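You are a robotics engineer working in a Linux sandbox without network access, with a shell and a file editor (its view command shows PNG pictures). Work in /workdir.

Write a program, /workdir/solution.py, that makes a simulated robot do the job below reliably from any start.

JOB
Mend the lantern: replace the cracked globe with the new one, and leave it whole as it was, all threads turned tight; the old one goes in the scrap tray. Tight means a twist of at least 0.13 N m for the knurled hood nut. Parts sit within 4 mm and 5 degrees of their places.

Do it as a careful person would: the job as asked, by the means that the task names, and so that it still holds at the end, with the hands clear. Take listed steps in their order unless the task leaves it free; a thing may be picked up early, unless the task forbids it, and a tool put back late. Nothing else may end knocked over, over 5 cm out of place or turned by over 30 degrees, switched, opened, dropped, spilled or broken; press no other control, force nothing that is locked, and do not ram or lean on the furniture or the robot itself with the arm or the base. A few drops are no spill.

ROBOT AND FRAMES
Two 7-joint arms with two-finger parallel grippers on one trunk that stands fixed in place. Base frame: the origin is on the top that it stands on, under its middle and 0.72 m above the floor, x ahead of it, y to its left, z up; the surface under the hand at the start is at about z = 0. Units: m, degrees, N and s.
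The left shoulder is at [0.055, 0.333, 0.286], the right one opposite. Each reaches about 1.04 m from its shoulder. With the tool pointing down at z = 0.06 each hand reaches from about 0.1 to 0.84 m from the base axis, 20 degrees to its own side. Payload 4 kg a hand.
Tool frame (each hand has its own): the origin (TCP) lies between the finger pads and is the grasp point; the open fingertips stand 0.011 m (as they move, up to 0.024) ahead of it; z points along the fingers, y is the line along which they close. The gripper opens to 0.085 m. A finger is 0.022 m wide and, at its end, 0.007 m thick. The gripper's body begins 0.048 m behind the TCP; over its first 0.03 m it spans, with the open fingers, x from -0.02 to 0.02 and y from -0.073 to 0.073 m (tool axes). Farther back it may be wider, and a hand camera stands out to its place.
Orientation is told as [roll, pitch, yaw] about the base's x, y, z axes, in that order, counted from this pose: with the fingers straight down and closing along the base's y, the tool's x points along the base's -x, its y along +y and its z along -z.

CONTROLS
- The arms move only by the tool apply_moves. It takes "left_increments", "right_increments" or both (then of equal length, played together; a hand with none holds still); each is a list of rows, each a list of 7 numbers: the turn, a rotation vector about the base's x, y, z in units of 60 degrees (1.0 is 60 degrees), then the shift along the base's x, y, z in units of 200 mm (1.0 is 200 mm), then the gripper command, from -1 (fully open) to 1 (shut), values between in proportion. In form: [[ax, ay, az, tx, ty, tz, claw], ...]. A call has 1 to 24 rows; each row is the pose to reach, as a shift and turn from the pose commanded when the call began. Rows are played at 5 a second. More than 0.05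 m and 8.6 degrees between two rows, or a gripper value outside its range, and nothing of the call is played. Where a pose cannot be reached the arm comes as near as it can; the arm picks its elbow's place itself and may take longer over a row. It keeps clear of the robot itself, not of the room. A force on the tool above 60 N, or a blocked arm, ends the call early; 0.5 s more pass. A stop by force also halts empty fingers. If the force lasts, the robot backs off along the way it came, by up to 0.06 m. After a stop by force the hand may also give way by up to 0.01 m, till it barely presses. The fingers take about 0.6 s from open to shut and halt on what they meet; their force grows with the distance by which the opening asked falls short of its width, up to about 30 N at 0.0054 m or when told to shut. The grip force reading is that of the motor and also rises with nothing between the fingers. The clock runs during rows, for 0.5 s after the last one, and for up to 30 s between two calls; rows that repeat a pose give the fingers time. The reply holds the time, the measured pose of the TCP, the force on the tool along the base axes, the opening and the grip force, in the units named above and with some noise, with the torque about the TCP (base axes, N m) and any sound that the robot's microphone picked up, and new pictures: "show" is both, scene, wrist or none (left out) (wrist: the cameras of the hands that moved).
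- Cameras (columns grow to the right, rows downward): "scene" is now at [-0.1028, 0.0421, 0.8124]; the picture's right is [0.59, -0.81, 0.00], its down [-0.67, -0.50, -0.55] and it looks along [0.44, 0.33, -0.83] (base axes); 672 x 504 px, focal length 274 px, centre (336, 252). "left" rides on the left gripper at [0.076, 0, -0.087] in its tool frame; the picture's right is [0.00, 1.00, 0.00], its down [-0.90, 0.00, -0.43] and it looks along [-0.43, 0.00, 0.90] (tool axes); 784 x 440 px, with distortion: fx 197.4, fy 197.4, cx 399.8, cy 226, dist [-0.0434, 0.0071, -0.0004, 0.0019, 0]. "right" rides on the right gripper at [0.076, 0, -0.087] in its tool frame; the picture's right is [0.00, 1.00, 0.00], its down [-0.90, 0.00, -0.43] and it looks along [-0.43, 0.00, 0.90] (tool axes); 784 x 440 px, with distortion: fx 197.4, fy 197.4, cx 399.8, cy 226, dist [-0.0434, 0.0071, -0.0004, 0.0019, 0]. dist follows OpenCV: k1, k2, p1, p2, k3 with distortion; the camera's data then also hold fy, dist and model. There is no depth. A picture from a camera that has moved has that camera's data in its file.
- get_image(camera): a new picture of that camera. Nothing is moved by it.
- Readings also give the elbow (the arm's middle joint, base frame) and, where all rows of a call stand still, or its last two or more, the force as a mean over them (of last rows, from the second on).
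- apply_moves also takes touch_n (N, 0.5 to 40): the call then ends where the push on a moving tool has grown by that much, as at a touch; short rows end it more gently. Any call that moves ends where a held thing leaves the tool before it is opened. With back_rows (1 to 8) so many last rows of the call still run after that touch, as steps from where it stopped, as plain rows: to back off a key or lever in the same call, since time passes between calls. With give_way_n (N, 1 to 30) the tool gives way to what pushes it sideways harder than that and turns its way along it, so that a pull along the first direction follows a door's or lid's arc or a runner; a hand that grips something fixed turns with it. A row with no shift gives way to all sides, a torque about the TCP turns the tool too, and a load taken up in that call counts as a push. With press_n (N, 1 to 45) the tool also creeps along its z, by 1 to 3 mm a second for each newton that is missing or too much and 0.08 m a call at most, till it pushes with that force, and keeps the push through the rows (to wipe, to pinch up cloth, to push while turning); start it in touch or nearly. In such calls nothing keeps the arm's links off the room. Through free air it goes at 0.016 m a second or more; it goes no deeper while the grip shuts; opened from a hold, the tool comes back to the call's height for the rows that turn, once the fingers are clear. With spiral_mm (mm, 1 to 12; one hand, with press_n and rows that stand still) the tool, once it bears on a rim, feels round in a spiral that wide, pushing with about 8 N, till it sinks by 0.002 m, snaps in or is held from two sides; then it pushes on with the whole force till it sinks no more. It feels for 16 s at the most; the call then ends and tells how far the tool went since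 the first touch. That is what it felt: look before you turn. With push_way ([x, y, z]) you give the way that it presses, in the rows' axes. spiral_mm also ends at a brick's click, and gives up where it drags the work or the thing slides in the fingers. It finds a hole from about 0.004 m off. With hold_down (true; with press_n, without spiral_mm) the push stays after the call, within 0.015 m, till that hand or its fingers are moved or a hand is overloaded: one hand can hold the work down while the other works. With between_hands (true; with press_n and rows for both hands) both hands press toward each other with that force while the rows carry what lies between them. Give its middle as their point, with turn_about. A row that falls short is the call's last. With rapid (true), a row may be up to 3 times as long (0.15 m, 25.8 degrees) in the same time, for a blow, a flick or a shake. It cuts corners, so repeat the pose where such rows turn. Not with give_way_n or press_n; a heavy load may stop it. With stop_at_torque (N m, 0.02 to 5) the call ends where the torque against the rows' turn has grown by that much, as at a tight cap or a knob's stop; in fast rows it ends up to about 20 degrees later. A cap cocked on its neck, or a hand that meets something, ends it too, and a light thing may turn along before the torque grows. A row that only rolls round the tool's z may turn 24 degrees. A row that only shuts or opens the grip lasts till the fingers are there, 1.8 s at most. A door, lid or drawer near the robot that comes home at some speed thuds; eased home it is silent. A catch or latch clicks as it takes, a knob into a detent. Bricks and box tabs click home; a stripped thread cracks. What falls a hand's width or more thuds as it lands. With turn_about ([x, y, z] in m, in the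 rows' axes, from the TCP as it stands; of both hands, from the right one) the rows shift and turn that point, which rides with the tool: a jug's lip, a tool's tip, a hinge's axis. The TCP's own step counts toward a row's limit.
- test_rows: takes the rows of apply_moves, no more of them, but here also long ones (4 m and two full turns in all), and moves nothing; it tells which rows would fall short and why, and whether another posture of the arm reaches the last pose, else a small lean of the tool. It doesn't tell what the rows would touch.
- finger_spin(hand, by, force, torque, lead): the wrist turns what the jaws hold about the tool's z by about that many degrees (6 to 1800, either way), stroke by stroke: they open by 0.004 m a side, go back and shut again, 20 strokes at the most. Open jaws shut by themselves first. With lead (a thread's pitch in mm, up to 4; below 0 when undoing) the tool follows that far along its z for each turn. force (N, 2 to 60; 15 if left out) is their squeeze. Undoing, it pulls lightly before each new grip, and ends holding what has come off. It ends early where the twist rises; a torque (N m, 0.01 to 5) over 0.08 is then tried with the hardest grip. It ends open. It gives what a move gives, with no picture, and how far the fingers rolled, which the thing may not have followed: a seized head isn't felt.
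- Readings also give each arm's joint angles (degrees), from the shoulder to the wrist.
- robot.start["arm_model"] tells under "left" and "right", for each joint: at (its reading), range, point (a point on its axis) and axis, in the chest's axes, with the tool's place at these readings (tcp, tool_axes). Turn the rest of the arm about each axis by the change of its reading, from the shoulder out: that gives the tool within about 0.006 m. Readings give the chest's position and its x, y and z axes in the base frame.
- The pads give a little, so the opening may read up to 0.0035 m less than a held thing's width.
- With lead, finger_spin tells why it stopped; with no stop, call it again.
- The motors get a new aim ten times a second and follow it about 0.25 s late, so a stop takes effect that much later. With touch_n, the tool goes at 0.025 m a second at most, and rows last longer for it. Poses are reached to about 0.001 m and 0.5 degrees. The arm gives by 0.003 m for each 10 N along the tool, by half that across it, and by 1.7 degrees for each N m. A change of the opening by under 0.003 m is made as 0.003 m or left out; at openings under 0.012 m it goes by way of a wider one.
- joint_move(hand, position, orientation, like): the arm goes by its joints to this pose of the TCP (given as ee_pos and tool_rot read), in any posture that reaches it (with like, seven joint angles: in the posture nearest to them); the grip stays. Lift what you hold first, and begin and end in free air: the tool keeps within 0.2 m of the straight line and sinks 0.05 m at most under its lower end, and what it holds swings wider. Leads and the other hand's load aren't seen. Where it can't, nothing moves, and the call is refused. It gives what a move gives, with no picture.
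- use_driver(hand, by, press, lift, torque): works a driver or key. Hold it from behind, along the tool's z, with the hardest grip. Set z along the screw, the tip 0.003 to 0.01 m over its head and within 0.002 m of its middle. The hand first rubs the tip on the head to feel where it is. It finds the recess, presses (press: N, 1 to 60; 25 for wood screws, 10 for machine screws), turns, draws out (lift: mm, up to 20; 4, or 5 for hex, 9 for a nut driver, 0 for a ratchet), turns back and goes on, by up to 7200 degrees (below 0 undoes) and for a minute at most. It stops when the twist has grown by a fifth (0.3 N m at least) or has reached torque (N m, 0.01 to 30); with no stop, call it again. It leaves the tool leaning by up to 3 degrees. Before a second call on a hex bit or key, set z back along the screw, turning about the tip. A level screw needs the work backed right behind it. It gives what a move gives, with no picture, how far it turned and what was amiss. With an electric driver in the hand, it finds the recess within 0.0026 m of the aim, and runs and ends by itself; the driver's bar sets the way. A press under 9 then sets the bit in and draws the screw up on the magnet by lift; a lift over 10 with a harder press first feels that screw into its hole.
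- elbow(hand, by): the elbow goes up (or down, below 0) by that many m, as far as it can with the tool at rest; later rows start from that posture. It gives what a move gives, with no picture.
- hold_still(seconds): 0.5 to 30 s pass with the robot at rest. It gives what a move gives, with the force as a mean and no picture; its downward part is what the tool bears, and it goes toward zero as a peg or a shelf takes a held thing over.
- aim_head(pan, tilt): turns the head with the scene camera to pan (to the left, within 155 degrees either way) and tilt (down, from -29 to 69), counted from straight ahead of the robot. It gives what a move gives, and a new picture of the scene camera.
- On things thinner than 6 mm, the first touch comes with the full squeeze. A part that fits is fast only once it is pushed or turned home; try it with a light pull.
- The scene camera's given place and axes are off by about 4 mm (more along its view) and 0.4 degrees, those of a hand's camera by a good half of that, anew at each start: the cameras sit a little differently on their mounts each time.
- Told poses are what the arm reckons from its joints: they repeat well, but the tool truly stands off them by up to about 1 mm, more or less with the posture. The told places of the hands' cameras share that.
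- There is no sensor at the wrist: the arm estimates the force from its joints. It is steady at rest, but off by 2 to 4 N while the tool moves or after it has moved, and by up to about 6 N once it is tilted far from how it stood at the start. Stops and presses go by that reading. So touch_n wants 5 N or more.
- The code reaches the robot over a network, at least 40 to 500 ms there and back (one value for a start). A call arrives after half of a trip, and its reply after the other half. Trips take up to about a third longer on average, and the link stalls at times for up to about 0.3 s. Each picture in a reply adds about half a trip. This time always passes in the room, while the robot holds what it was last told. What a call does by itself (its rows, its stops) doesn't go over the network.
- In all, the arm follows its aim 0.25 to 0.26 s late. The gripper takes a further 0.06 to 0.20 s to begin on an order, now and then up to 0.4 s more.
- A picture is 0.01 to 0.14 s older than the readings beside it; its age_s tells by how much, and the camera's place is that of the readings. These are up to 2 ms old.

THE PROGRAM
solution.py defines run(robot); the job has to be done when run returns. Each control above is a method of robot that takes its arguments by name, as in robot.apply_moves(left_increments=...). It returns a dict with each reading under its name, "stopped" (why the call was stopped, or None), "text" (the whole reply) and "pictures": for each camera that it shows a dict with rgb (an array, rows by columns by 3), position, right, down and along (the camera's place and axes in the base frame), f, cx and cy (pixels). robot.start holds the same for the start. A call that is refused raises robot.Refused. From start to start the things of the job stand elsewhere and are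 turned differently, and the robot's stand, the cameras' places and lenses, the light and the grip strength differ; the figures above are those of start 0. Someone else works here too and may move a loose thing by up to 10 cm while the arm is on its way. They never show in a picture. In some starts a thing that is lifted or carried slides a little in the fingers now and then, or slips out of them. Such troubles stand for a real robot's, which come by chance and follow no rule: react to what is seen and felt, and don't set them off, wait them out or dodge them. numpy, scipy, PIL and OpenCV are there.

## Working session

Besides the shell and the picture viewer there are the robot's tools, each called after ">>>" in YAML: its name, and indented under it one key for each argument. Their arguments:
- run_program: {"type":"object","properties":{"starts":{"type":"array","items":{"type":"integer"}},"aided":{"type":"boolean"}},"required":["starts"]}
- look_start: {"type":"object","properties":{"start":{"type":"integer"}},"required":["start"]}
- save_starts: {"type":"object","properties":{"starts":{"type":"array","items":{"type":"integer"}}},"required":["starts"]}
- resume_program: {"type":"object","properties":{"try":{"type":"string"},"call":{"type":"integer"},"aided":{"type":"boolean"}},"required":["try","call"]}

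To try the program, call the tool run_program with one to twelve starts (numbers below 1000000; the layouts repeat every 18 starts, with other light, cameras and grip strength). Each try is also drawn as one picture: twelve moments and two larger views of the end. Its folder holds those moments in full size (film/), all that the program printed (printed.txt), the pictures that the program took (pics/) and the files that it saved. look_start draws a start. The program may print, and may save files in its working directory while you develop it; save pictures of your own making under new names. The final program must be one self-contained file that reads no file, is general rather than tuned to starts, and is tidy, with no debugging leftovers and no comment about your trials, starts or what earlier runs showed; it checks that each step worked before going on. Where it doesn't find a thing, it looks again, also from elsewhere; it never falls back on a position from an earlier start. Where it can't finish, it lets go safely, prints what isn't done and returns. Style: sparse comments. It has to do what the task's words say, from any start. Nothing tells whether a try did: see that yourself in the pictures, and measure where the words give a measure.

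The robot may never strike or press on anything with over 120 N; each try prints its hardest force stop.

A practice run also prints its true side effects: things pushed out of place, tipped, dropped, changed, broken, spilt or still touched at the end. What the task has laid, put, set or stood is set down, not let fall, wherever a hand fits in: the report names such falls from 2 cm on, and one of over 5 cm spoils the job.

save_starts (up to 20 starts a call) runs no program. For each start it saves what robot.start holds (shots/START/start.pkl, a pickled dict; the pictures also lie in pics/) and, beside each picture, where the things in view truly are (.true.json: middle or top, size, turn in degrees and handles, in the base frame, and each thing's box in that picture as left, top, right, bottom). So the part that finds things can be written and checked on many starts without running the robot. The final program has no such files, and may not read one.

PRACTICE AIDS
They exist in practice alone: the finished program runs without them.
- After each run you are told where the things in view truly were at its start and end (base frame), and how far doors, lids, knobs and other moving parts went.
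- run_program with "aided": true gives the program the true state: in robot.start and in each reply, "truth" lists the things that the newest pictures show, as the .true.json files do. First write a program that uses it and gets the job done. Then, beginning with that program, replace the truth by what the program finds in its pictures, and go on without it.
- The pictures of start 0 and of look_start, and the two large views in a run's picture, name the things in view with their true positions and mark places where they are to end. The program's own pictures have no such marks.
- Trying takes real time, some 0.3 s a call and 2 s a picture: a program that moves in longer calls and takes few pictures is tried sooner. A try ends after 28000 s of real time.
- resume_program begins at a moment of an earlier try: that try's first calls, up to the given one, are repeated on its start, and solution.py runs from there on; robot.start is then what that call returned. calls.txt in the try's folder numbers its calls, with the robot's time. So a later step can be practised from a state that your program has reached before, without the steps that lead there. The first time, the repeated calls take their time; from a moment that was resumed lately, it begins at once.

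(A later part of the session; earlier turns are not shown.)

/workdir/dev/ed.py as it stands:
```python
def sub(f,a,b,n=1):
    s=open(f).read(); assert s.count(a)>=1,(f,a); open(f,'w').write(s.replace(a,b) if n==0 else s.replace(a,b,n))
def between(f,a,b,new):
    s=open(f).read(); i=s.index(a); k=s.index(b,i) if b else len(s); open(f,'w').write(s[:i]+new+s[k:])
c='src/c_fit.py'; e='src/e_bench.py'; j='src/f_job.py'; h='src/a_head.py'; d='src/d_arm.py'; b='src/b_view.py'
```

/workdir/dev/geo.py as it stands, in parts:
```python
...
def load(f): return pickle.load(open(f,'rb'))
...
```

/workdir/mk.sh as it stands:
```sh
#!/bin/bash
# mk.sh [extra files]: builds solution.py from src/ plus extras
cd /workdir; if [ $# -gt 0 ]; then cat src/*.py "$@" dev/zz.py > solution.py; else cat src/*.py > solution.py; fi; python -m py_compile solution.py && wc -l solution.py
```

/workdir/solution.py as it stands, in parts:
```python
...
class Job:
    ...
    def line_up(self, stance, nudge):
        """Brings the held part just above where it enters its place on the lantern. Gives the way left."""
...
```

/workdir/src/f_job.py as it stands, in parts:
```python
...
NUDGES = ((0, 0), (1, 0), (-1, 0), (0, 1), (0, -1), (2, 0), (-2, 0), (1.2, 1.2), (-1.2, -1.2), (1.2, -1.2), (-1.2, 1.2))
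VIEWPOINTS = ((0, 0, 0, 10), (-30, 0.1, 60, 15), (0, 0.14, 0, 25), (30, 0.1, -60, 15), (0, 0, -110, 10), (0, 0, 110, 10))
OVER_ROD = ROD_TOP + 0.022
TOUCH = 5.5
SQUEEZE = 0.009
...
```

```bash
cd /workdir && cat dev/drops.py dev/e10.py | head -70; grep -h "DROP" runs/024*/log.txt | cut -c1-170 | sort -k2 | head -60
```

```text
exec(open('/workdir/dev/lib.py').read())
import re,os,ast
PARTS={p.name:p for p in (NUT,HOOD,BAFFLE,GUARD,OLD_GLOBE,NEW_GLOBE)}
def W(run,n):
    d=pickle.load(open(f'/workdir/runs/{run}/{n:03d}.pkl','rb')); return V(f'{run}/{n:03d}',fix=d['mount'])
def drops(pat='024_*'):
    out=[]
    for log in sorted(glob.glob(f'/workdir/runs/{pat}/log.txt')):
        run=log.split('/')[-2]
        nums=sorted(os.path.basename(x)[:-4] for x in glob.glob(f'/workdir/runs/{run}/[0-9]*.pkl'))
        for l in open(log):
            m=re.match(r'DROP (.*?) (away|back|hover|REAL).*? (\d+) (\{.*)',l)
            if not m: continue
            n0=int(m[3]); t=ast.literal_eval(m[4]); later=[x for x in nums if int(x[:3])>n0]
            k=[i for i,x in enumerate(later) if x.endswith('s')][0]
            far=[int(x) for x in later[:k]]
            close=[int(x) for x in later[k+1:k+4] if not x.endswith('s')]
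            close=[n for n in close if dist(W(run,n).d['p'],t['centre'])<.004]
            out.append(dict(run=run,part=PARTS[m[1]],t=t,far=far,close=close,c=np.array(t['centre'])))
    return out


def run(robot):
    job = Job(robot)
    job.survey()
    rng = np.random.default_rng(int(abs(job.centre[0]) * 1e7) % 100000)
    arm = job.arm
    TN = {'hood nut': 'knurled hood nut', 'hood': 'lantern hood', 'new globe': 'globe'}
    for part in (NUT, HOOD, BAFFLE, GUARD, OLD_GLOBE, NEW_GLOBE):
        for attempt in range(3):
            try:
                job.unscrew() if part is NUT else job.pick(part)
                job.lift_off()
                over = job.pose_for
                mode = rng.choice(['away', 'back', 'hover'], p=[.45, .35, .2]) if attempt == 0 else 'away'
                if part in (NEW_GLOBE, OLD_GLOBE, GUARD) and mode == 'hover': mode = 'back'
                if part is OLD_GLOBE: mode = 'away'
                if part is NEW_GLOBE: mode = 'back'
                foot = job.tray if part is OLD_GLOBE else job.parking_place()
                far = job.pose_for(foot + 0.242 * UP, job.stance_at(part, foot))
                seat = at_height(job.centre, part.seat)
                top = job.pose_for(at_height(seat, 0.244), job.stance_at(part, seat))
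                share = rng.uniform(0.1, 1)
                if mode == 'hover':
                    job.travel(top[0] + np.r_[rng.normal(0, .001, 2), -rng.uniform(0, .012)], top[1]); poses = [(arm.p, arm.R)] * 2; k = 0
                else:
                    if part is NEW_GLOBE: arm.rise(0.21)
                    elif mode == 'back': job.travel(*far)
                    else: arm.rise(0.019)
                    poses = arm.sweep(arm.solve(arm.p, arm.R), arm.solve(*(far if mode == 'away' else top)), 0.035)
                    k = int(share * min(len(poses), 20) - 0.01); poses = (poses + poses[-1:] * 3)[:k + 3]
                p, R = arm.p, arm.R
                wide = max(-1, 1 - 2 * (part.width + 0.012) / FULL_OPEN)
                inc = [[*map(float, turn_between(R, B) / 60), *map(float, (q - p) / 0.2), float(wide if i >= k - 1 else 1)] for i, (q, B) in enumerate(poses)]
                arm.claw = wide
                job.link.call('apply_moves', **{f'{arm.side}_increments': inc})
                where = f'{mode} at {dist(poses[k][0] + poses[k][1] @ job.hold.foot, job.centre) * 1000:.0f}mm'
            except Dropped:
                where = 'REAL'
            job.hold = None
            near = arm.p
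            arm.rise(max(0.01, 0.36 - arm.p[2]))
            arm.grip(FULL_OPEN)
            name = TN.get(part.name, part.name); TRUTH.pop(name, None)
            n0 = job.link.n
            list(job.views_round(at_height(near, 0), 0.38))
            job.head_views([bearing(near)])
            t = TRUTH.get(name)
            if t is None:
                print(part.name, where, 'GONE'); break
DROP cracked globe away at 163mm 269 {'name': 'cracked globe', 'centre': [0.186, 0.23, 0.041], 'size': [0.081, 0.081, 0.078], 'yaw': 39.0, 'tilt': 90, 'foot_top_z': [-0.0
DROP cracked globe away at 178mm 261 {'name': 'cracked globe', 'centre': [-0.075, 0.08, 0.041], 'size': [0.081, 0.081, 0.078], 'yaw': 14.0, 'tilt': 90, 'foot_top_z': [-0.
DROP cracked globe away at 246mm 247 {'name': 'cracked globe', 'centre': [-1.66, 0.389, -0.679], 'size': [0.081, 0.081, 0.078], 'yaw': 4.0, 'tilt': 90, 'foot_top_z': [-0.
DROP cracked globe away at 272mm 304 {'name': 'cracked globe', 'centre': [0.445, 0.54, 0.044], 'size': [0.081, 0.081, 0.078], 'yaw': 165.0, 'tilt': 90, 'foot_top_z': [-0.
DROP cracked globe away at 96mm 285 {'name': 'cracked globe', 'centre': [0.262, 0.542, 0.041], 'size': [0.081, 0.081, 0.078], 'yaw': 87.0, 'tilt': 90, 'foot_top_z': [-0.0
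DROP cracked globe away at 99mm 245 {'name': 'cracked globe', 'centre': [0.09, 0.223, 0.041], 'size': [0.081, 0.081, 0.078], 'yaw': -62.0, 'tilt': 90, 'foot_top_z': [-0.0
DROP globe guard REAL 209 {'name': 'globe guard', 'centre': [0.213, -0.043, 0.132], 'size': [0.094, 0.094, 0.083], 'yaw': 134.0, 'tilt': 0, 'foot_top_z': [0.09, 0.173]}
DROP globe guard away at 138mm 283 {'name': 'globe guard', 'centre': [0.272, 0.025, -0.678], 'size': [0.094, 0.094, 0.083], 'yaw': -166.0, 'tilt': 180, 'foot_top_z': [-0.
DROP globe guard away at 181mm 223 {'name': 'globe guard', 'centre': [0.422, 0.258, -0.678], 'size': [0.094, 0.094, 0.083], 'yaw': -145.0, 'tilt': 180, 'foot_top_z': [-0.
DROP globe guard back at 0mm 234 {'name': 'globe guard', 'centre': [0.439, -0.389, -0.678], 'size': [0.094, 0.094, 0.083], 'yaw': 1.0, 'tilt': 180, 'foot_top_z': [-0.72, 
DROP globe guard back at 131mm 239 {'name': 'globe guard', 'centre': [0.41, 0.231, 0.045], 'size': [0.094, 0.094, 0.083], 'yaw': -110.0, 'tilt': 90, 'foot_top_z': [-0.012
DROP globe guard back at 163mm 249 {'name': 'globe guard', 'centre': [0.356, 0.195, 0.047], 'size': [0.094, 0.094, 0.083], 'yaw': 82.0, 'tilt': 90, 'foot_top_z': [-0.018,
DROP globe guard back at 163mm 261 {'name': 'globe guard', 'centre': [0.387, 0.214, 0.056], 'size': [0.094, 0.094, 0.083], 'yaw': -120.0, 'tilt': 22, 'foot_top_z': [-0.00
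DROP globe guard back at 219mm 203 {'name': 'globe guard', 'centre': [0.519, 0.23, 0.042], 'size': [0.094, 0.094, 0.083], 'yaw': 51.0, 'tilt': 180, 'foot_top_z': [0.0, 0.
DROP globe guard back at 91mm 216 {'name': 'globe guard', 'centre': [0.358, -0.065, 0.042], 'size': [0.094, 0.094, 0.083], 'yaw': 38.0, 'tilt': 0, 'foot_top_z': [0.0, 0.0
DROP heat baffle away at 116mm 254 {'name': 'heat baffle', 'centre': [0.75, -0.576, -0.702], 'size': [0.09, 0.086, 0.036], 'yaw': -102.0, 'tilt': 0, 'foot_top_z': [-0.72,
DROP heat baffle away at 122mm 214 {'name': 'heat baffle', 'centre': [0.374, 0.273, 0.023], 'size': [0.09, 0.086, 0.036], 'yaw': 22.0, 'tilt': 6, 'foot_top_z': [-0.001, 0
DROP heat baffle away at 130mm 207 {'name': 'heat baffle', 'centre': [1.806, -1.034, -0.702], 'size': [0.09, 0.086, 0.036], 'yaw': 108.0, 'tilt': 0, 'foot_top_z': [-0.72,
DROP heat baffle away at 167mm 169 {'name': 'heat baffle', 'centre': [0.398, 0.235, 0.023], 'size': [0.09, 0.086, 0.036], 'yaw': -128.0, 'tilt': 3, 'foot_top_z': [0.002, 
DROP heat baffle away at 213mm 190 {'name': 'heat baffle', 'centre': [0.119, 0.11, 0.018], 'size': [0.09, 0.086, 0.036], 'yaw': 120.0, 'tilt': 0, 'foot_top_z': [0.0, 0.03
DROP heat baffle away at 66mm 205 {'name': 'heat baffle', 'centre': [0.403, -0.043, 0.022], 'size': [0.09, 0.086, 0.036], 'yaw': 112.0, 'tilt': 132, 'foot_top_z': [-0.036
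DROP heat baffle back at 0mm 192 {'name': 'heat baffle', 'centre': [0.331, 0.049, 0.018], 'size': [0.09, 0.086, 0.036], 'yaw': -147.0, 'tilt': 0, 'foot_top_z': [0.0, 0.03
DROP heat baffle back at 156mm 215 {'name': 'heat baffle', 'centre': [0.208, 0.139, 0.022], 'size': [0.09, 0.086, 0.036], 'yaw': 127.0, 'tilt': 132, 'foot_top_z': [-0.022
DROP heat baffle back at 188mm 197 {'name': 'heat baffle', 'centre': [0.478, 0.251, 0.026], 'size': [0.09, 0.086, 0.036], 'yaw': -131.0, 'tilt': 11, 'foot_top_z': [-0.001
DROP heat baffle back at 65mm 171 {'name': 'heat baffle', 'centre': [0.436, 0.031, 0.021], 'size': [0.09, 0.086, 0.036], 'yaw': -170.0, 'tilt': 133, 'foot_top_z': [-0.032
DROP heat baffle hover at 0mm 227 {'name': 'heat baffle', 'centre': [0.12, 0.12, 0.191], 'size': [0.09, 0.086, 0.036], 'yaw': -104.0, 'tilt': 0, 'foot_top_z': [0.173, 0.2
DROP heat baffle hover at 1mm 176 {'name': 'heat baffle', 'centre': [0.311, 0.141, 0.191], 'size': [0.09, 0.086, 0.036], 'yaw': 39.0, 'tilt': 0, 'foot_top_z': [0.173, 0.2
DROP hood away at 100mm 167 {'name': 'lantern hood', 'centre': [0.439, 0.179, 0.025], 'size': [0.128, 0.128, 0.036], 'yaw': 62.0, 'tilt': 159, 'foot_top_z': [-0.021, 0.07
DROP hood away at 141mm 196 {'name': 'lantern hood', 'centre': [0.269, 0.175, 0.018], 'size': [0.128, 0.128, 0.036], 'yaw': -79.0, 'tilt': 0, 'foot_top_z': [0.0, 0.036]}
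DROP hood away at 159mm 136 {'name': 'lantern hood', 'centre': [0.356, 0.291, 0.018], 'size': [0.128, 0.128, 0.036], 'yaw': 104.0, 'tilt': 180, 'foot_top_z': [0.0, 0.036]
DROP hood away at 228mm 167 {'name': 'lantern hood', 'centre': [0.439, 0.314, 0.018], 'size': [0.128, 0.128, 0.036], 'yaw': -140.0, 'tilt': 0, 'foot_top_z': [0.0, 0.036]}
DROP hood away at 236mm 131 {'name': 'lantern hood', 'centre': [0.465, 0.243, 0.061], 'size': [0.128, 0.128, 0.036], 'yaw': 72.0, 'tilt': 53, 'foot_top_z': [-0.021, 0.144
DROP hood away at 240mm 139 {'name': 'lantern hood', 'centre': [0.448, 0.313, 0.018], 'size': [0.128, 0.128, 0.036], 'yaw': -131.0, 'tilt': 0, 'foot_top_z': [0.0, 0.036]}
DROP hood away at 269mm 183 {'name': 'lantern hood', 'centre': [0.506, 0.318, 0.018], 'size': [0.128, 0.128, 0.036], 'yaw': -126.0, 'tilt': 0, 'foot_top_z': [0.0, 0.036]}
DROP hood away at 457mm 160 {'name': 'lantern hood', 'centre': [0.415, -0.408, 0.018], 'size': [0.128, 0.128, 0.036], 'yaw': 53.0, 'tilt': 0, 'foot_top_z': [0.0, 0.036]}
DROP hood back at 199mm 164 {'name': 'lantern hood', 'centre': [0.585, 0.295, 0.018], 'size': [0.128, 0.128, 0.036], 'yaw': 160.0, 'tilt': 0, 'foot_top_z': [0.0, 0.036]}
DROP hood hover at 0mm 132 {'name': 'lantern hood', 'centre': [0.212, -0.043, 0.195], 'size': [0.128, 0.128, 0.036], 'yaw': 139.0, 'tilt': 0, 'foot_top_z': [0.177, 0.213]
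DROP hood hover at 0mm 169 {'name': 'lantern hood', 'centre': [0.119, 0.118, 0.195], 'size': [0.128, 0.128, 0.036], 'yaw': -112.0, 'tilt': 0, 'foot_top_z': [0.177, 0.213]
DROP hood hover at 2mm 138 {'name': 'lantern hood', 'centre': [0.255, 0.282, 0.195], 'size': [0.128, 0.128, 0.036], 'yaw': -135.0, 'tilt': 0, 'foot_top_z': [0.177, 0.213]
DROP hood hover at 2mm 154 {'name': 'lantern hood', 'centre': [0.256, 0.283, 0.195], 'size': [0.128, 0.128, 0.036], 'yaw': -135.0, 'tilt': 0, 'foot_top_z': [0.177, 0.213]
DROP hood nut away at 100mm 137 {'name': 'knurled hood nut', 'centre': [0.42, 0.104, 0.008], 'size': [0.024, 0.024, 0.016], 'yaw': 14.0, 'tilt': 0, 'foot_top_z': [0.0, 0.
DROP hood nut away at 101mm 104 {'name': 'knurled hood nut', 'centre': [0.36, -0.091, 0.008], 'size': [0.024, 0.024, 0.016], 'yaw': -61.0, 'tilt': 0, 'foot_top_z': [0.0, 
DROP hood nut away at 107mm 109 {'name': 'knurled hood nut', 'centre': [0.352, 0.304, 0.008], 'size': [0.024, 0.024, 0.016], 'yaw': 3.0, 'tilt': 0, 'foot_top_z': [0.0, 0.
DROP hood nut away at 116mm 108 {'name': 'knurled hood nut', 'centre': [0.4, 0.081, 0.008], 'size': [0.024, 0.024, 0.016], 'yaw': -172.0, 'tilt': 0, 'foot_top_z': [0.0, 0
DROP hood nut away at 120mm 106 {'name': 'knurled hood nut', 'centre': [0.476, 0.15, 0.008], 'size': [0.024, 0.024, 0.016], 'yaw': -163.0, 'tilt': 0, 'foot_top_z': [0.0, 
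DROP hood nut away at 19mm 134 {'name': 'knurled hood nut', 'centre': [0.731, -0.024, -0.709], 'size': [0.024, 0.024, 0.016], 'yaw': -149.0, 'tilt': 88, 'foot_top_z': [-0
DROP hood nut away at 47mm 143 {'name': 'knurled hood nut', 'centre': [0.593, 0.328, 0.008], 'size': [0.024, 0.024, 0.016], 'yaw': 44.0, 'tilt': 180, 'foot_top_z': [0.0, 
DROP hood nut away at 72mm 129 {'name': 'knurled hood nut', 'centre': [0.229, -0.069, 0.008], 'size': [0.024, 0.024, 0.016], 'yaw': -14.0, 'tilt': 180, 'foot_top_z': [0.0
DROP hood nut back at 0mm 108 {'name': 'knurled hood nut', 'centre': [0.445, 0.214, 0.011], 'size': [0.024, 0.024, 0.016], 'yaw': 156.0, 'tilt': 88, 'foot_top_z': [-0.005
DROP hood nut back at 29mm 110 {'name': 'knurled hood nut', 'centre': [0.435, 0.3, 0.008], 'size': [0.024, 0.024, 0.016], 'yaw': -16.0, 'tilt': 0, 'foot_top_z': [0.0, 0.0
DROP hood nut back at 58mm 99 {'name': 'knurled hood nut', 'centre': [0.391, 0.095, 0.008], 'size': [0.024, 0.024, 0.016], 'yaw': -58.0, 'tilt': 0, 'foot_top_z': [0.0, 0.
DROP hood nut hover at 0mm 102 {'name': 'knurled hood nut', 'centre': [0.311, 0.142, 0.227], 'size': [0.024, 0.024, 0.016], 'yaw': -72.0, 'tilt': 0, 'foot_top_z': [0.219,
DROP hood nut hover at 1mm 98 {'name': 'knurled hood nut', 'centre': [0.12, 0.121, 0.227], 'size': [0.024, 0.024, 0.016], 'yaw': -18.0, 'tilt': 0, 'foot_top_z': [0.219, 0
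DROP hood nut hover at 2mm 102 {'name': 'knurled hood nut', 'centre': [0.382, 0.212, 0.227], 'size': [0.024, 0.024, 0.016], 'yaw': -80.0, 'tilt': 0, 'foot_top_z': [0.219,
DROP hood nut hover at 2mm 111 {'name': 'knurled hood nut', 'centre': [0.254, 0.283, 0.227], 'size': [0.024, 0.024, 0.016], 'yaw': -35.0, 'tilt': 0, 'foot_top_z': [0.219,
DROP new globe back at 0mm 350 {'name': 'globe', 'centre': [0.198, 0.179, 0.041], 'size': [0.081, 0.081, 0.078], 'yaw': -24.0, 'tilt': 90, 'foot_top_z': [-0.017, 0.098]}
DROP new globe back at 123mm 279 {'name': 'globe', 'centre': [0.092, 0.036, 0.039], 'size': [0.081, 0.081, 0.078], 'yaw': 93.0, 'tilt': 180, 'foot_top_z': [0.0, 0.078]}
DROP new globe back at 129mm 349 {'name': 'globe', 'centre': [0.18, 0.303, 0.041], 'size': [0.081, 0.081, 0.078], 'yaw': 55.0, 'tilt': 90, 'foot_top_z': [-0.013, 0.095]}
DROP new globe back at 27mm 332 {'name': 'globe', 'centre': [0.194, 0.199, 0.041], 'size': [0.081, 0.081, 0.078], 'yaw': 150.0, 'tilt': 90, 'foot_top_z': [-0.001, 0.082]}
DROP new globe back at 29mm 300 {'name': 'globe', 'centre': [0.504, 0.264, 0.041], 'size': [0.081, 0.081, 0.078], 'yaw': -23.0, 'tilt': 90, 'foot_top_z': [-0.017, 0.098]}
```

```bash
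cd /workdir && python - <<'E'
exec(open('/workdir/dev/ed.py').read())
sub(j,'''VIEWPOINTS = ((0, 0, 0, 10), (-30, 0.1, 60, 15), (0, 0.14, 0, 25), (30, 0.1, -60, 15), (0, 0, -110, 10), (0, 0, 110, 10))
''','''VIEWPOINTS = ((0, 0, 0, 10), (-30, 0.1, 60, 15), (0, 0.14, 0, 25), (30, 0.1, -60, 15),
              (0, 0, -110, 10), (0, 0, 110, 10))
''')
E
./mk.sh && cat dev/lib.py | head -30 && time python dev/sim.py 5 0 9 2>&1 | tail -5; cat dev/hunt_test.py | head -40
```

```text
1525 solution.py
import sys,pickle,json,glob
for _f in sorted(glob.glob('/workdir/src/*.py')): exec(compile(open(_f).read(),_f,'exec'))
from PIL import Image
def start(s): return pickle.load(open(f'/workdir/shots/{s}/start.pkl','rb'))
def truth(s):
    T={}
    for ss in (s%18,s%18+18,s):
      for c in ('scene','left','right'):
        j=json.load(open(f'/workdir/shots/{ss}/pics/000_{c}.true.json'))
        for t in (j if isinstance(j,list) else j.get('things',j.get('truth'))): T[t['name']]=t
    return T
def save(ims,cols,name='/tmp/a.png'):
    ims=[np.clip(i,0,255).astype(np.uint8) for i in ims]; ims=[np.dstack([i]*3) if i.ndim==2 else i for i in ims]
    ims+=[0*ims[0]]*(-len(ims)%cols)
    Image.fromarray(np.vstack([np.hstack(ims[i:i+cols]) for i in range(0,len(ims),cols)])).save(name)
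FIX4=np.array([-.00038,-.00075,-.0077,.08,.17,.04])
np.set_printoptions(precision=2,suppress=True,linewidth=170)
def V(f,w=None,fix=FIX4):
    d=pickle.load(open('/workdir/runs/'+f+'.pkl','rb')); v=View(d['pic'],fix); v.d=d
    w=d.get('w',w)
    if w is not None: mask_gripper(v,d['p'],d['R'],w)
    return v
def show(v,part=None,s=None,P=None,h=80,size=400,mask=True):
    sc=size/(2*h)
    u=v.project(P if P is not None else s.foot+s.axis*part.rings[0][1]).round().astype(int)
    rgb=v.picture['rgb'].copy()
    if mask: rgb[...,1]=np.where(v.hidden,np.minimum(rgb[...,1].astype(int)+40,255),rgb[...,1])
    im=np.array(Image.fromarray(rgb).crop((u[0]-h,u[1]-h,u[0]+h,u[1]+h)).resize((size,size),Image.BICUBIC))
    if part and s:
      for r,z,_ in part.rings:
5 hood :10.7/n10/3s hood:35.2/n20/6s heat :10.3/n9/6s globe:14.2/n11/14s crack:8.0/n12/1s new g:10.9/n12/1s globe:15.0/n11/1s heat :11.5/n9/0s hood:inf/n0/0s hood :10.4/n10/0s
0 hood :7.9/n10/2s hood:7.8/n14/3s heat :8.3/n17/3s globe:8.4/n18/7s crack:7.8/n12/1s new g:9.9/n15/1s globe:9.3/n18/1s heat :11.4/n20/0s hood:7.8/n14/0s hood :7.6/n10/0s
9 hood :8.7/n15/2s hood:8.6/n17/2s heat :8.8/n18/2s globe:9.1/n17/5s crack:7.7/n12/1s new g:9.3/n10/1s globe:13.3/n20/1s heat :11.7/n19/0s hood:11.6/n17/0s hood :9.0/n17/0s
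exec(open('/workdir/dev/drops.py').read())
from multiprocessing import Pool
def one(d):
    views=[W(d['run'],n) for n in d['far']]; s=int(d['run'].split('start')[1])%18; C=at_height(truth(s)['lantern hood']['centre'],0); part=d['part']
    top=None
    for p in (HOOD,BAFFLE,GUARD,PLATE):
        f=find_on_bench(views,p,at_height(C,p.seat),.15,.0015)
        if f is not None: top=f'{p.name[:9]} {dist(f,C)*1000:.0f}'; break
    f=find_on_lantern(views,part,C)
    return f"{d['run'][9:]} {part.name[:9]} v{len(views)} true d{dist(d['c'],C)*1000:.0f} z{d['c'][2]*1000:.0f} t{d['t']['tilt']} | top {top} | on {None if f is None else (round(dist(f,C)*1000),round(f[2]*1000))}"
if __name__=='__main__':
    with Pool(2) as P:
        for l in P.imap(one,[d for d in drops() if d["part"].name in ("heat baffle","new globe") or dist(d["c"],truth(int(d["run"].split("start")[1])%18)["lantern hood"]["centre"])<.02]): print(l,flush=True)
real	1m7.938s
user	1m7.528s
sys	0m0.144s
```

>>> run_program:
  starts: [200,201,202,203,204,205,206,207,208,209,210,211]

```text
start 200: the program ran to its end; ended at 818 s after 377 calls; force stops 0; side effects: none; picture: runs/029_start200/film.png
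truly, at the start (base frame, m): globe middle [0.431, 0.263, 0.039], turned -17.0 degrees; globe guard middle [0.311, 0.141, 0.132], turned 45.0 degrees; lantern hood middle [0.311, 0.141, 0.195], turned 45.0 degrees; knurled hood nut middle [0.311, 0.141, 0.221], turned 45.0 degrees; cracked globe middle [0.311, 0.141, 0.129], turned 45.0 degrees; scrap top [0.113, -0.085, 0.004], turned 45.0 degrees; storm lantern middle [0.309, 0.14, 0.11], turned 45.0 degrees
truly, at the end (base frame, m): globe middle [0.31, 0.141, 0.129], turned -15.0 degrees; globe guard middle [0.308, 0.142, 0.132], turned 37.0 degrees; lantern hood middle [0.311, 0.14, 0.195], turned 39.0 degrees; knurled hood nut middle [0.31, 0.141, 0.221], turned -130.0 degrees; cracked globe middle [0.113, -0.084, 0.043], turned -18.0 degrees; scrap top [0.113, -0.085, 0.004], turned 45.0 degrees; storm lantern middle [0.309, 0.139, 0.11], turned 45.0 degrees
The lantern is mended.

start 201: the program ran to its end; ended at 781 s after 386 calls; force stops 0; side effects: none; picture: runs/029_start201/film.png
truly, at the start (base frame, m): globe middle [0.153, 0.168, 0.039], turned 96.0 degrees; globe guard middle [0.255, 0.283, 0.132], turned -135.0 degrees; lantern hood middle [0.255, 0.283, 0.195], turned -135.0 degrees; knurled hood nut middle [0.255, 0.283, 0.221], turned -135.0 degrees; cracked globe middle [0.255, 0.283, 0.129], turned -135.0 degrees; scrap top [0.453, 0.509, 0.004], turned -135.0 degrees; lantern leaflet middle [0.396, -0.018, 0.133], turned -126.0 degrees; storm lantern middle [0.256, 0.285, 0.11], turned -135.0 degrees
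truly, at the end (base frame, m): globe middle [0.255, 0.281, 0.129], turned 167.0 degrees; globe guard middle [0.256, 0.281, 0.132], turned -137.0 degrees; lantern hood middle [0.255, 0.282, 0.195], turned -137.0 degrees; knurled hood nut middle [0.255, 0.282, 0.221], turned 67.0 degrees; cracked globe middle [0.452, 0.509, 0.043], turned -107.0 degrees; scrap top [0.453, 0.509, 0.004], turned -135.0 degrees; storm lantern middle [0.257, 0.284, 0.11], turned -135.0 degrees; lantern leaflet middle [0.396, -0.018, 0.133], turned -126.0 degrees
The lantern is mended.

start 202: the program ran to its end; ended at 960 s after 411 calls; force stops 0; side effects: none; picture: runs/029_start202/film.png
truly, at the start (base frame, m): globe middle [0.581, 0.36, 0.039], turned 144.0 degrees; globe guard middle [0.382, 0.212, 0.132], turned 45.0 degrees; lantern hood middle [0.382, 0.212, 0.195], turned 45.0 degrees; knurled hood nut middle [0.382, 0.212, 0.221], turned 45.0 degrees; cracked globe middle [0.382, 0.212, 0.129], turned 45.0 degrees; scrap top [0.184, -0.014, 0.004], turned 45.0 degrees; lantern leaflet middle [0.407, 0.552, 0.133], turned 39.0 degrees; storm lantern middle [0.38, 0.21, 0.11], turned 45.0 degrees
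truly, at the end (base frame, m): globe middle [0.382, 0.212, 0.129], turned 120.0 degrees; globe guard middle [0.382, 0.21, 0.132], turned 44.0 degrees; lantern hood middle [0.382, 0.211, 0.195], turned 45.0 degrees; knurled hood nut middle [0.381, 0.212, 0.221], turned -118.0 degrees; cracked globe middle [0.186, -0.014, 0.043], turned -35.0 degrees; scrap top [0.184, -0.014, 0.004], turned 45.0 degrees; storm lantern middle [0.38, 0.21, 0.11], turned 45.0 degrees; lantern leaflet middle [0.407, 0.552, 0.133], turned 39.0 degrees
The lantern is mended.

start 203: the program ran to its end; ended at 747 s after 371 calls; force stops 0; side effects: none; picture: runs/029_start203/film.png
truly, at the start (base frame, m): globe middle [0.181, 0.296, 0.039], turned -3.0 degrees; globe guard middle [0.12, 0.12, 0.132], turned 90.0 degrees; lantern hood middle [0.12, 0.12, 0.195], turned 90.0 degrees; knurled hood nut middle [0.12, 0.12, 0.221], turned 90.0 degrees; cracked globe middle [0.12, 0.12, 0.129], turned 90.0 degrees; scrap top [0.14, -0.18, 0.004], turned 90.0 degrees; storm lantern middle [0.12, 0.117, 0.11], turned 90.0 degrees
truly, at the end (base frame, m): globe middle [0.12, 0.12, 0.129], turned -71.0 degrees; globe guard middle [0.12, 0.121, 0.132], turned 93.0 degrees; lantern hood middle [0.12, 0.121, 0.195], turned 90.0 degrees; knurled hood nut middle [0.12, 0.12, 0.221], turned -52.0 degrees; cracked globe middle [0.138, -0.18, 0.043], turned 113.0 degrees; scrap top [0.14, -0.18, 0.004], turned 90.0 degrees; storm lantern middle [0.12, 0.118, 0.11], turned 90.0 degrees; lantern leaflet middle [-0.123, 0.365, 0.133], turned 83.0 degrees
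The lantern is mended.

start 204: the program ran to its end; ended at 796 s after 374 calls; force stops 0; side effects: none; picture: runs/029_start204/film.png
truly, at the start (base frame, m): globe middle [0.482, 0.319, 0.039], turned -43.0 degrees; globe guard middle [0.382, 0.212, 0.132], turned 45.0 degrees; lantern hood middle [0.382, 0.212, 0.195], turned 45.0 degrees; knurled hood nut middle [0.382, 0.212, 0.221], turned 45.0 degrees; cracked globe middle [0.382, 0.212, 0.129], turned 45.0 degrees; scrap top [0.184, -0.014, 0.004], turned 45.0 degrees; storm lantern middle [0.38, 0.21, 0.11], turned 45.0 degrees; lantern leaflet middle [0.295, 0.517, 0.133], turned 27.0 degrees
truly, at the end (base frame, m): globe middle [0.381, 0.213, 0.129], turned -31.0 degrees; globe guard middle [0.383, 0.211, 0.132], turned 45.0 degrees; lantern hood middle [0.381, 0.213, 0.195], turned 85.0 degrees; knurled hood nut middle [0.382, 0.213, 0.221], turned -103.0 degrees; cracked globe middle [0.184, -0.013, 0.043], turned -36.0 degrees; scrap top [0.184, -0.014, 0.004], turned 45.0 degrees; storm lantern middle [0.38, 0.211, 0.11], turned 44.0 degrees; lantern leaflet middle [0.295, 0.517, 0.133], turned 27.0 degrees
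The lantern is mended.

start 205: the program ran to its end; ended at 842 s after 380 calls; force stops 0; side effects: none; picture: runs/029_start205/film.png
truly, at the start (base frame, m): globe middle [0.105, 0.122, 0.039], turned 74.0 degrees; globe guard middle [0.255, 0.354, 0.132], turned -135.0 degrees; lantern hood middle [0.255, 0.354, 0.195], turned -135.0 degrees; knurled hood nut middle [0.255, 0.354, 0.221], turned -135.0 degrees; cracked globe middle [0.255, 0.354, 0.129], turned -135.0 degrees; scrap top [0.453, 0.58, 0.004], turned -135.0 degrees; lantern leaflet middle [0.407, 0.115, 0.133], turned -138.0 degrees; storm lantern middle [0.256, 0.355, 0.11], turned -135.0 degrees
truly, at the end (base frame, m): globe middle [0.254, 0.354, 0.129], turned 159.0 degrees; globe guard middle [0.252, 0.353, 0.132], turned -135.0 degrees; lantern hood middle [0.253, 0.353, 0.195], turned -135.0 degrees; knurled hood nut middle [0.254, 0.354, 0.221], turned 85.0 degrees; cracked globe middle [0.45, 0.58, 0.043], turned -130.0 degrees; scrap top [0.453, 0.58, 0.004], turned -135.0 degrees; storm lantern middle [0.256, 0.355, 0.11], turned -136.0 degrees; lantern leaflet middle [0.407, 0.115, 0.133], turned -138.0 degrees
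The lantern is mended.

start 206: the program ran to its end; ended at 768 s after 393 calls; force stops 0; side effects: none; picture: runs/029_start206/film.png
truly, at the start (base frame, m): globe middle [0.194, 0.154, 0.039], turned 111.0 degrees; globe guard middle [0.212, -0.042, 0.132], turned 135.0 degrees; lantern hood middle [0.212, -0.042, 0.195], turned 135.0 degrees; knurled hood nut middle [0.212, -0.042, 0.221], turned 135.0 degrees; cracked globe middle [0.212, -0.042, 0.129], turned 135.0 degrees; scrap top [0.438, -0.24, 0.004], turned 135.0 degrees; storm lantern middle [0.214, -0.044, 0.11], turned 135.0 degrees; scrap tray middle [0.438, -0.24, 0.015], turned 135.0 degrees
truly, at the end (base frame, m): globe middle [0.213, -0.042, 0.129], turned 87.0 degrees; globe guard middle [0.214, -0.043, 0.132], turned 133.0 degrees; lantern hood middle [0.213, -0.042, 0.195], turned 135.0 degrees; knurled hood nut middle [0.213, -0.043, 0.221], turned 5.0 degrees; cracked globe middle [0.437, -0.241, 0.043], turned 117.0 degrees; scrap top [0.438, -0.24, 0.004], turned 135.0 degrees; storm lantern middle [0.215, -0.045, 0.11], turned 135.0 degrees
The lantern is mended.

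start 207: the program ran to its end; ended at 757 s after 371 calls; force stops 0; side effects: none; picture: runs/029_start207/film.png
truly, at the start (base frame, m): globe middle [0.201, 0.166, 0.039], turned -116.0 degrees; globe guard middle [0.212, -0.042, 0.132], turned 135.0 degrees; lantern hood middle [0.212, -0.042, 0.195], turned 135.0 degrees; knurled hood nut middle [0.212, -0.042, 0.221], turned 135.0 degrees; cracked globe middle [0.212, -0.042, 0.129], turned 135.0 degrees; scrap top [0.438, -0.241, 0.004], turned 135.0 degrees; storm lantern middle [0.214, -0.044, 0.11], turned 135.0 degrees
truly, at the end (base frame, m): globe middle [0.212, -0.044, 0.129], turned -137.0 degrees; globe guard middle [0.212, -0.046, 0.132], turned 138.0 degrees; lantern hood middle [0.212, -0.043, 0.195], turned 136.0 degrees; knurled hood nut middle [0.212, -0.043, 0.221], turned 148.0 degrees; cracked globe middle [0.438, -0.24, 0.043], turned 116.0 degrees; scrap top [0.438, -0.241, 0.004], turned 135.0 degrees; storm lantern middle [0.214, -0.044, 0.11], turned 135.0 degrees
The lantern is mended.

start 208: the program ran to its end; ended at 958 s after 467 calls; force stops 0; side effects: none; picture: runs/029_start208/film.png
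truly, at the start (base frame, m): globe middle [0.463, 0.301, 0.039], turned 56.0 degrees; globe guard middle [0.311, 0.142, 0.132], turned 45.0 degrees; lantern hood middle [0.311, 0.142, 0.195], turned 45.0 degrees; knurled hood nut middle [0.311, 0.142, 0.221], turned 45.0 degrees; cracked globe middle [0.311, 0.142, 0.129], turned 45.0 degrees; scrap top [0.113, -0.085, 0.004], turned 45.0 degrees; lantern leaflet middle [0.353, 0.543, 0.133], turned 54.0 degrees; storm lantern middle [0.309, 0.14, 0.11], turned 45.0 degrees
truly, at the end (base frame, m): globe middle [0.311, 0.147, 0.129], turned 0.0 degrees; globe guard middle [0.311, 0.149, 0.132], turned 51.0 degrees; lantern hood middle [0.31, 0.146, 0.195], turned 40.0 degrees; knurled hood nut middle [0.31, 0.146, 0.221], turned 135.0 degrees; cracked globe middle [0.111, -0.082, 0.043], turned -22.0 degrees; scrap top [0.113, -0.085, 0.004], turned 45.0 degrees; storm lantern middle [0.309, 0.145, 0.11], turned 44.0 degrees
The lantern is mended.

start 209: the program ran to its end; ended at 791 s after 371 calls; force stops 0; side effects: none; picture: runs/029_start209/film.png
truly, at the start (base frame, m): globe middle [0.125, 0.147, 0.039], turned 74.0 degrees; globe guard middle [0.255, 0.283, 0.132], turned -135.0 degrees; lantern hood middle [0.255, 0.283, 0.195], turned -135.0 degrees; knurled hood nut middle [0.255, 0.283, 0.221], turned -135.0 degrees; cracked globe middle [0.255, 0.283, 0.129], turned -135.0 degrees; scrap top [0.453, 0.509, 0.004], turned -135.0 degrees; lantern leaflet middle [0.341, -0.003, 0.133], turned -120.0 degrees; scrap tray middle [0.453, 0.509, 0.015], turned -135.0 degrees; storm lantern middle [0.256, 0.285, 0.11], turned -135.0 degrees
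truly, at the end (base frame, m): globe middle [0.256, 0.283, 0.129], turned 131.0 degrees; globe guard middle [0.255, 0.282, 0.132], turned -137.0 degrees; lantern hood middle [0.254, 0.283, 0.195], turned -135.0 degrees; knurled hood nut middle [0.254, 0.282, 0.221], turned 79.0 degrees; cracked globe middle [0.451, 0.507, 0.043], turned -107.0 degrees; scrap top [0.453, 0.509, 0.004], turned -135.0 degrees; storm lantern middle [0.256, 0.284, 0.11], turned -136.0 degrees; lantern leaflet middle [0.341, -0.003, 0.133], turned -120.0 degrees
The lantern is mended.

start 210: the program ran to its end; ended at 964 s after 382 calls; force stops 0; side effects: none; picture: runs/029_start210/film.png
truly, at the start (base frame, m): globe middle [0.514, 0.32, 0.039], turned -109.0 degrees; globe guard middle [0.311, 0.141, 0.132], turned 45.0 degrees; lantern hood middle [0.311, 0.141, 0.195], turned 45.0 degrees; knurled hood nut middle [0.311, 0.141, 0.221], turned 45.0 degrees; cracked globe middle [0.311, 0.141, 0.129], turned 45.0 degrees; scrap top [0.113, -0.085, 0.004], turned 45.0 degrees; storm lantern middle [0.309, 0.14, 0.11], turned 45.0 degrees
truly, at the end (base frame, m): globe middle [0.311, 0.14, 0.129], turned -165.0 degrees; globe guard middle [0.312, 0.141, 0.132], turned 44.0 degrees; lantern hood middle [0.311, 0.14, 0.195], turned 43.0 degrees; knurled hood nut middle [0.311, 0.141, 0.221], turned -88.0 degrees; cracked globe middle [0.112, -0.083, 0.043], turned -21.0 degrees; scrap top [0.113, -0.085, 0.004], turned 45.0 degrees; storm lantern middle [0.31, 0.139, 0.11], turned 44.0 degrees
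The lantern is mended.

start 211: the program ran to its end; ended at 777 s after 373 calls; force stops 0; side effects: none; picture: runs/029_start211/film.png
truly, at the start (base frame, m): globe middle [0.478, 0.337, 0.039], turned 114.0 degrees; globe guard middle [0.382, 0.212, 0.132], turned 45.0 degrees; lantern hood middle [0.382, 0.212, 0.195], turned 45.0 degrees; knurled hood nut middle [0.382, 0.212, 0.221], turned 45.0 degrees; cracked globe middle [0.382, 0.212, 0.129], turned 45.0 degrees; scrap top [0.184, -0.014, 0.004], turned 45.0 degrees; storm lantern middle [0.38, 0.21, 0.11], turned 45.0 degrees; lantern leaflet middle [0.28, 0.576, 0.133], turned 46.0 degrees; scrap tray middle [0.184, -0.014, 0.015], turned 45.0 degrees
truly, at the end (base frame, m): globe middle [0.383, 0.212, 0.129], turned 113.0 degrees; globe guard middle [0.383, 0.211, 0.132], turned 45.0 degrees; lantern hood middle [0.383, 0.212, 0.195], turned 45.0 degrees; knurled hood nut middle [0.382, 0.212, 0.221], turned 26.0 degrees; cracked globe middle [0.184, -0.015, 0.043], turned -35.0 degrees; scrap top [0.184, -0.014, 0.004], turned 45.0 degrees; storm lantern middle [0.38, 0.21, 0.11], turned 45.0 degrees
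The lantern is mended.
```

```bash
cd /workdir && cp -r src src_v5 && cp solution.py solution_v5.py
python - <<'E'
import glob,re,pickle,numpy as np,os
np.set_printoptions(precision=1,suppress=True)
for f in sorted(glob.glob('/workdir/runs/02[68]*/log.txt')):
    run=f.split('/')[-2]; L=open(f).read().split('\n'); out=[]
    def T(n):
        return {t['name']:t for t in pickle.load(open(f'/workdir/runs/{run}/{n:03d}.pkl','rb'))['truth'] if 'centre' in t}
    nums=sorted(int(os.path.basename(x)[:3]) for x in glob.glob(f'/workdir/runs/{run}/[0-9][0-9][0-9].pkl'))
    T0=T(nums[1]); off=np.subtract(T0['lantern hood']['centre'],T0['storm lantern']['centre'])[:2]
    def rel(n,name):
        t=T(n)
        if name not in t or 'storm lantern' not in t: return '?'
        d=(np.array(t[name]['centre'][:2])-t['storm lantern']['centre'][:2]-off)*1000
        return f'({d[0]:.0f},{d[1]:.0f})'
    ns={}
    for l in L:
        m=re.match(r'#(\d+) \[\d+\] sits_well\(([^)]*)\)',l)
        if m: ns[m[2]]=int(m[1])
    st=[re.search(r'St\([^)]*\)',l)[0] for l in L if 'line_up(St' in l and ',35,' in l or 'line_up(St' in l and ',-35,' in l]
    print(run[4:],'globe',rel(ns['new globe'],'globe'),rel(ns['globe guard'],'globe'),rel(nums[-1],'globe'),'| guard',*[rel(n,'globe guard') for n in (ns['globe guard'],ns['heat baffle'],ns['hood'],nums[-1])],st[-1],len(st))
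E
```

```text
start65 globe (-1,0) (-1,0) (0,0) | guard (-1,0) (-1,0) (-1,0) (-1,0) St(236,35,1) 2
start66 globe (0,0) (0,0) (0,-1) | guard (1,0) (1,0) (1,0) (1,0) St(193,35,1) 2
start67 globe (0,-1) (0,-1) (0,-1) | guard (-1,-2) (-1,-2) (-1,-2) (-1,-2) St(200,35,1) 2
start68 globe (1,0) (1,0) (0,1) | guard (0,0) (0,0) (0,0) (0,1) St(236,35,1) 2
start69 globe (-1,0) (-1,0) (1,0) | guard (-1,0) (-1,0) (-1,0) (0,1) St(193,35,1) 2
start70 globe (-1,0) (0,-1) (0,-1) | guard (0,-1) (0,-1) (0,-1) (0,-1) St(193,35,1) 2
start71 globe (1,0) (1,0) (0,0) | guard (2,-2) (2,-2) (2,-2) (1,-1) St(236,35,1) 2
start73 globe (0,0) (1,-1) (0,-1) | guard (1,-2) (1,-2) (1,-2) (1,-2) St(193,35,1) 2
start74 globe (0,1) (0,1) (1,1) | guard (-1,1) (-1,1) (-1,1) (0,1) St(193,35,1) 2
start75 globe (1,0) (1,0) (1,0) | guard (0,-1) (0,-1) (0,-1) (1,-1) St(236,35,1) 2
start76 globe (0,0) (0,0) (-1,0) | guard (0,-1) (0,-1) (0,-1) (0,-2) St(200,35,1) 2
start77 globe (0,-1) (0,-1) (0,-1) | guard (1,0) (1,0) (1,0) (2,-1) St(36,35,-1) 2
start101 globe (0,0) (0,0) (0,-1) | guard (0,1) (-2,0) (-2,0) (-2,0) St(236,35,1) 2
start107 globe (0,-1) (0,-1) (0,-1) | guard (0,0) (0,0) (0,0) (0,0) St(236,35,1) 2
start113 globe (0,-2) (0,-2) (0,-1) | guard (-1,-3) (-1,-3) (-1,-3) (-1,-2) St(36,35,-1) 2
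start131 globe (0,0) (0,0) (1,0) | guard (0,-1) (0,-1) (0,-1) (0,-1) St(36,35,-1) 3
start81 globe (1,-2) (1,-2) (0,-1) | guard (1,-1) (1,-1) (1,-1) (1,-1) St(292,35,1) 2
start90 globe (0,-1) (0,-1) (0,0) | guard (0,0) (0,0) (0,0) (0,1) St(236,35,1) 2
start93 globe (0,0) (0,0) (0,0) | guard (-1,1) (-1,0) (-1,0) (-1,0) St(236,35,1) 2
start95 globe (1,-1) (1,-1) (-1,-1) | guard (3,0) (3,-2) (3,-2) (2,-2) St(36,35,-1) 2
start97 globe (0,0) (0,0) (-1,-1) | guard (0,-2) (0,-2) (0,-2) (-1,-2) St(257,35,1) 2
start98 globe (1,-1) (1,-1) (1,0) | guard (1,0) (1,0) (1,0) (1,0) St(292,35,1) 2
```

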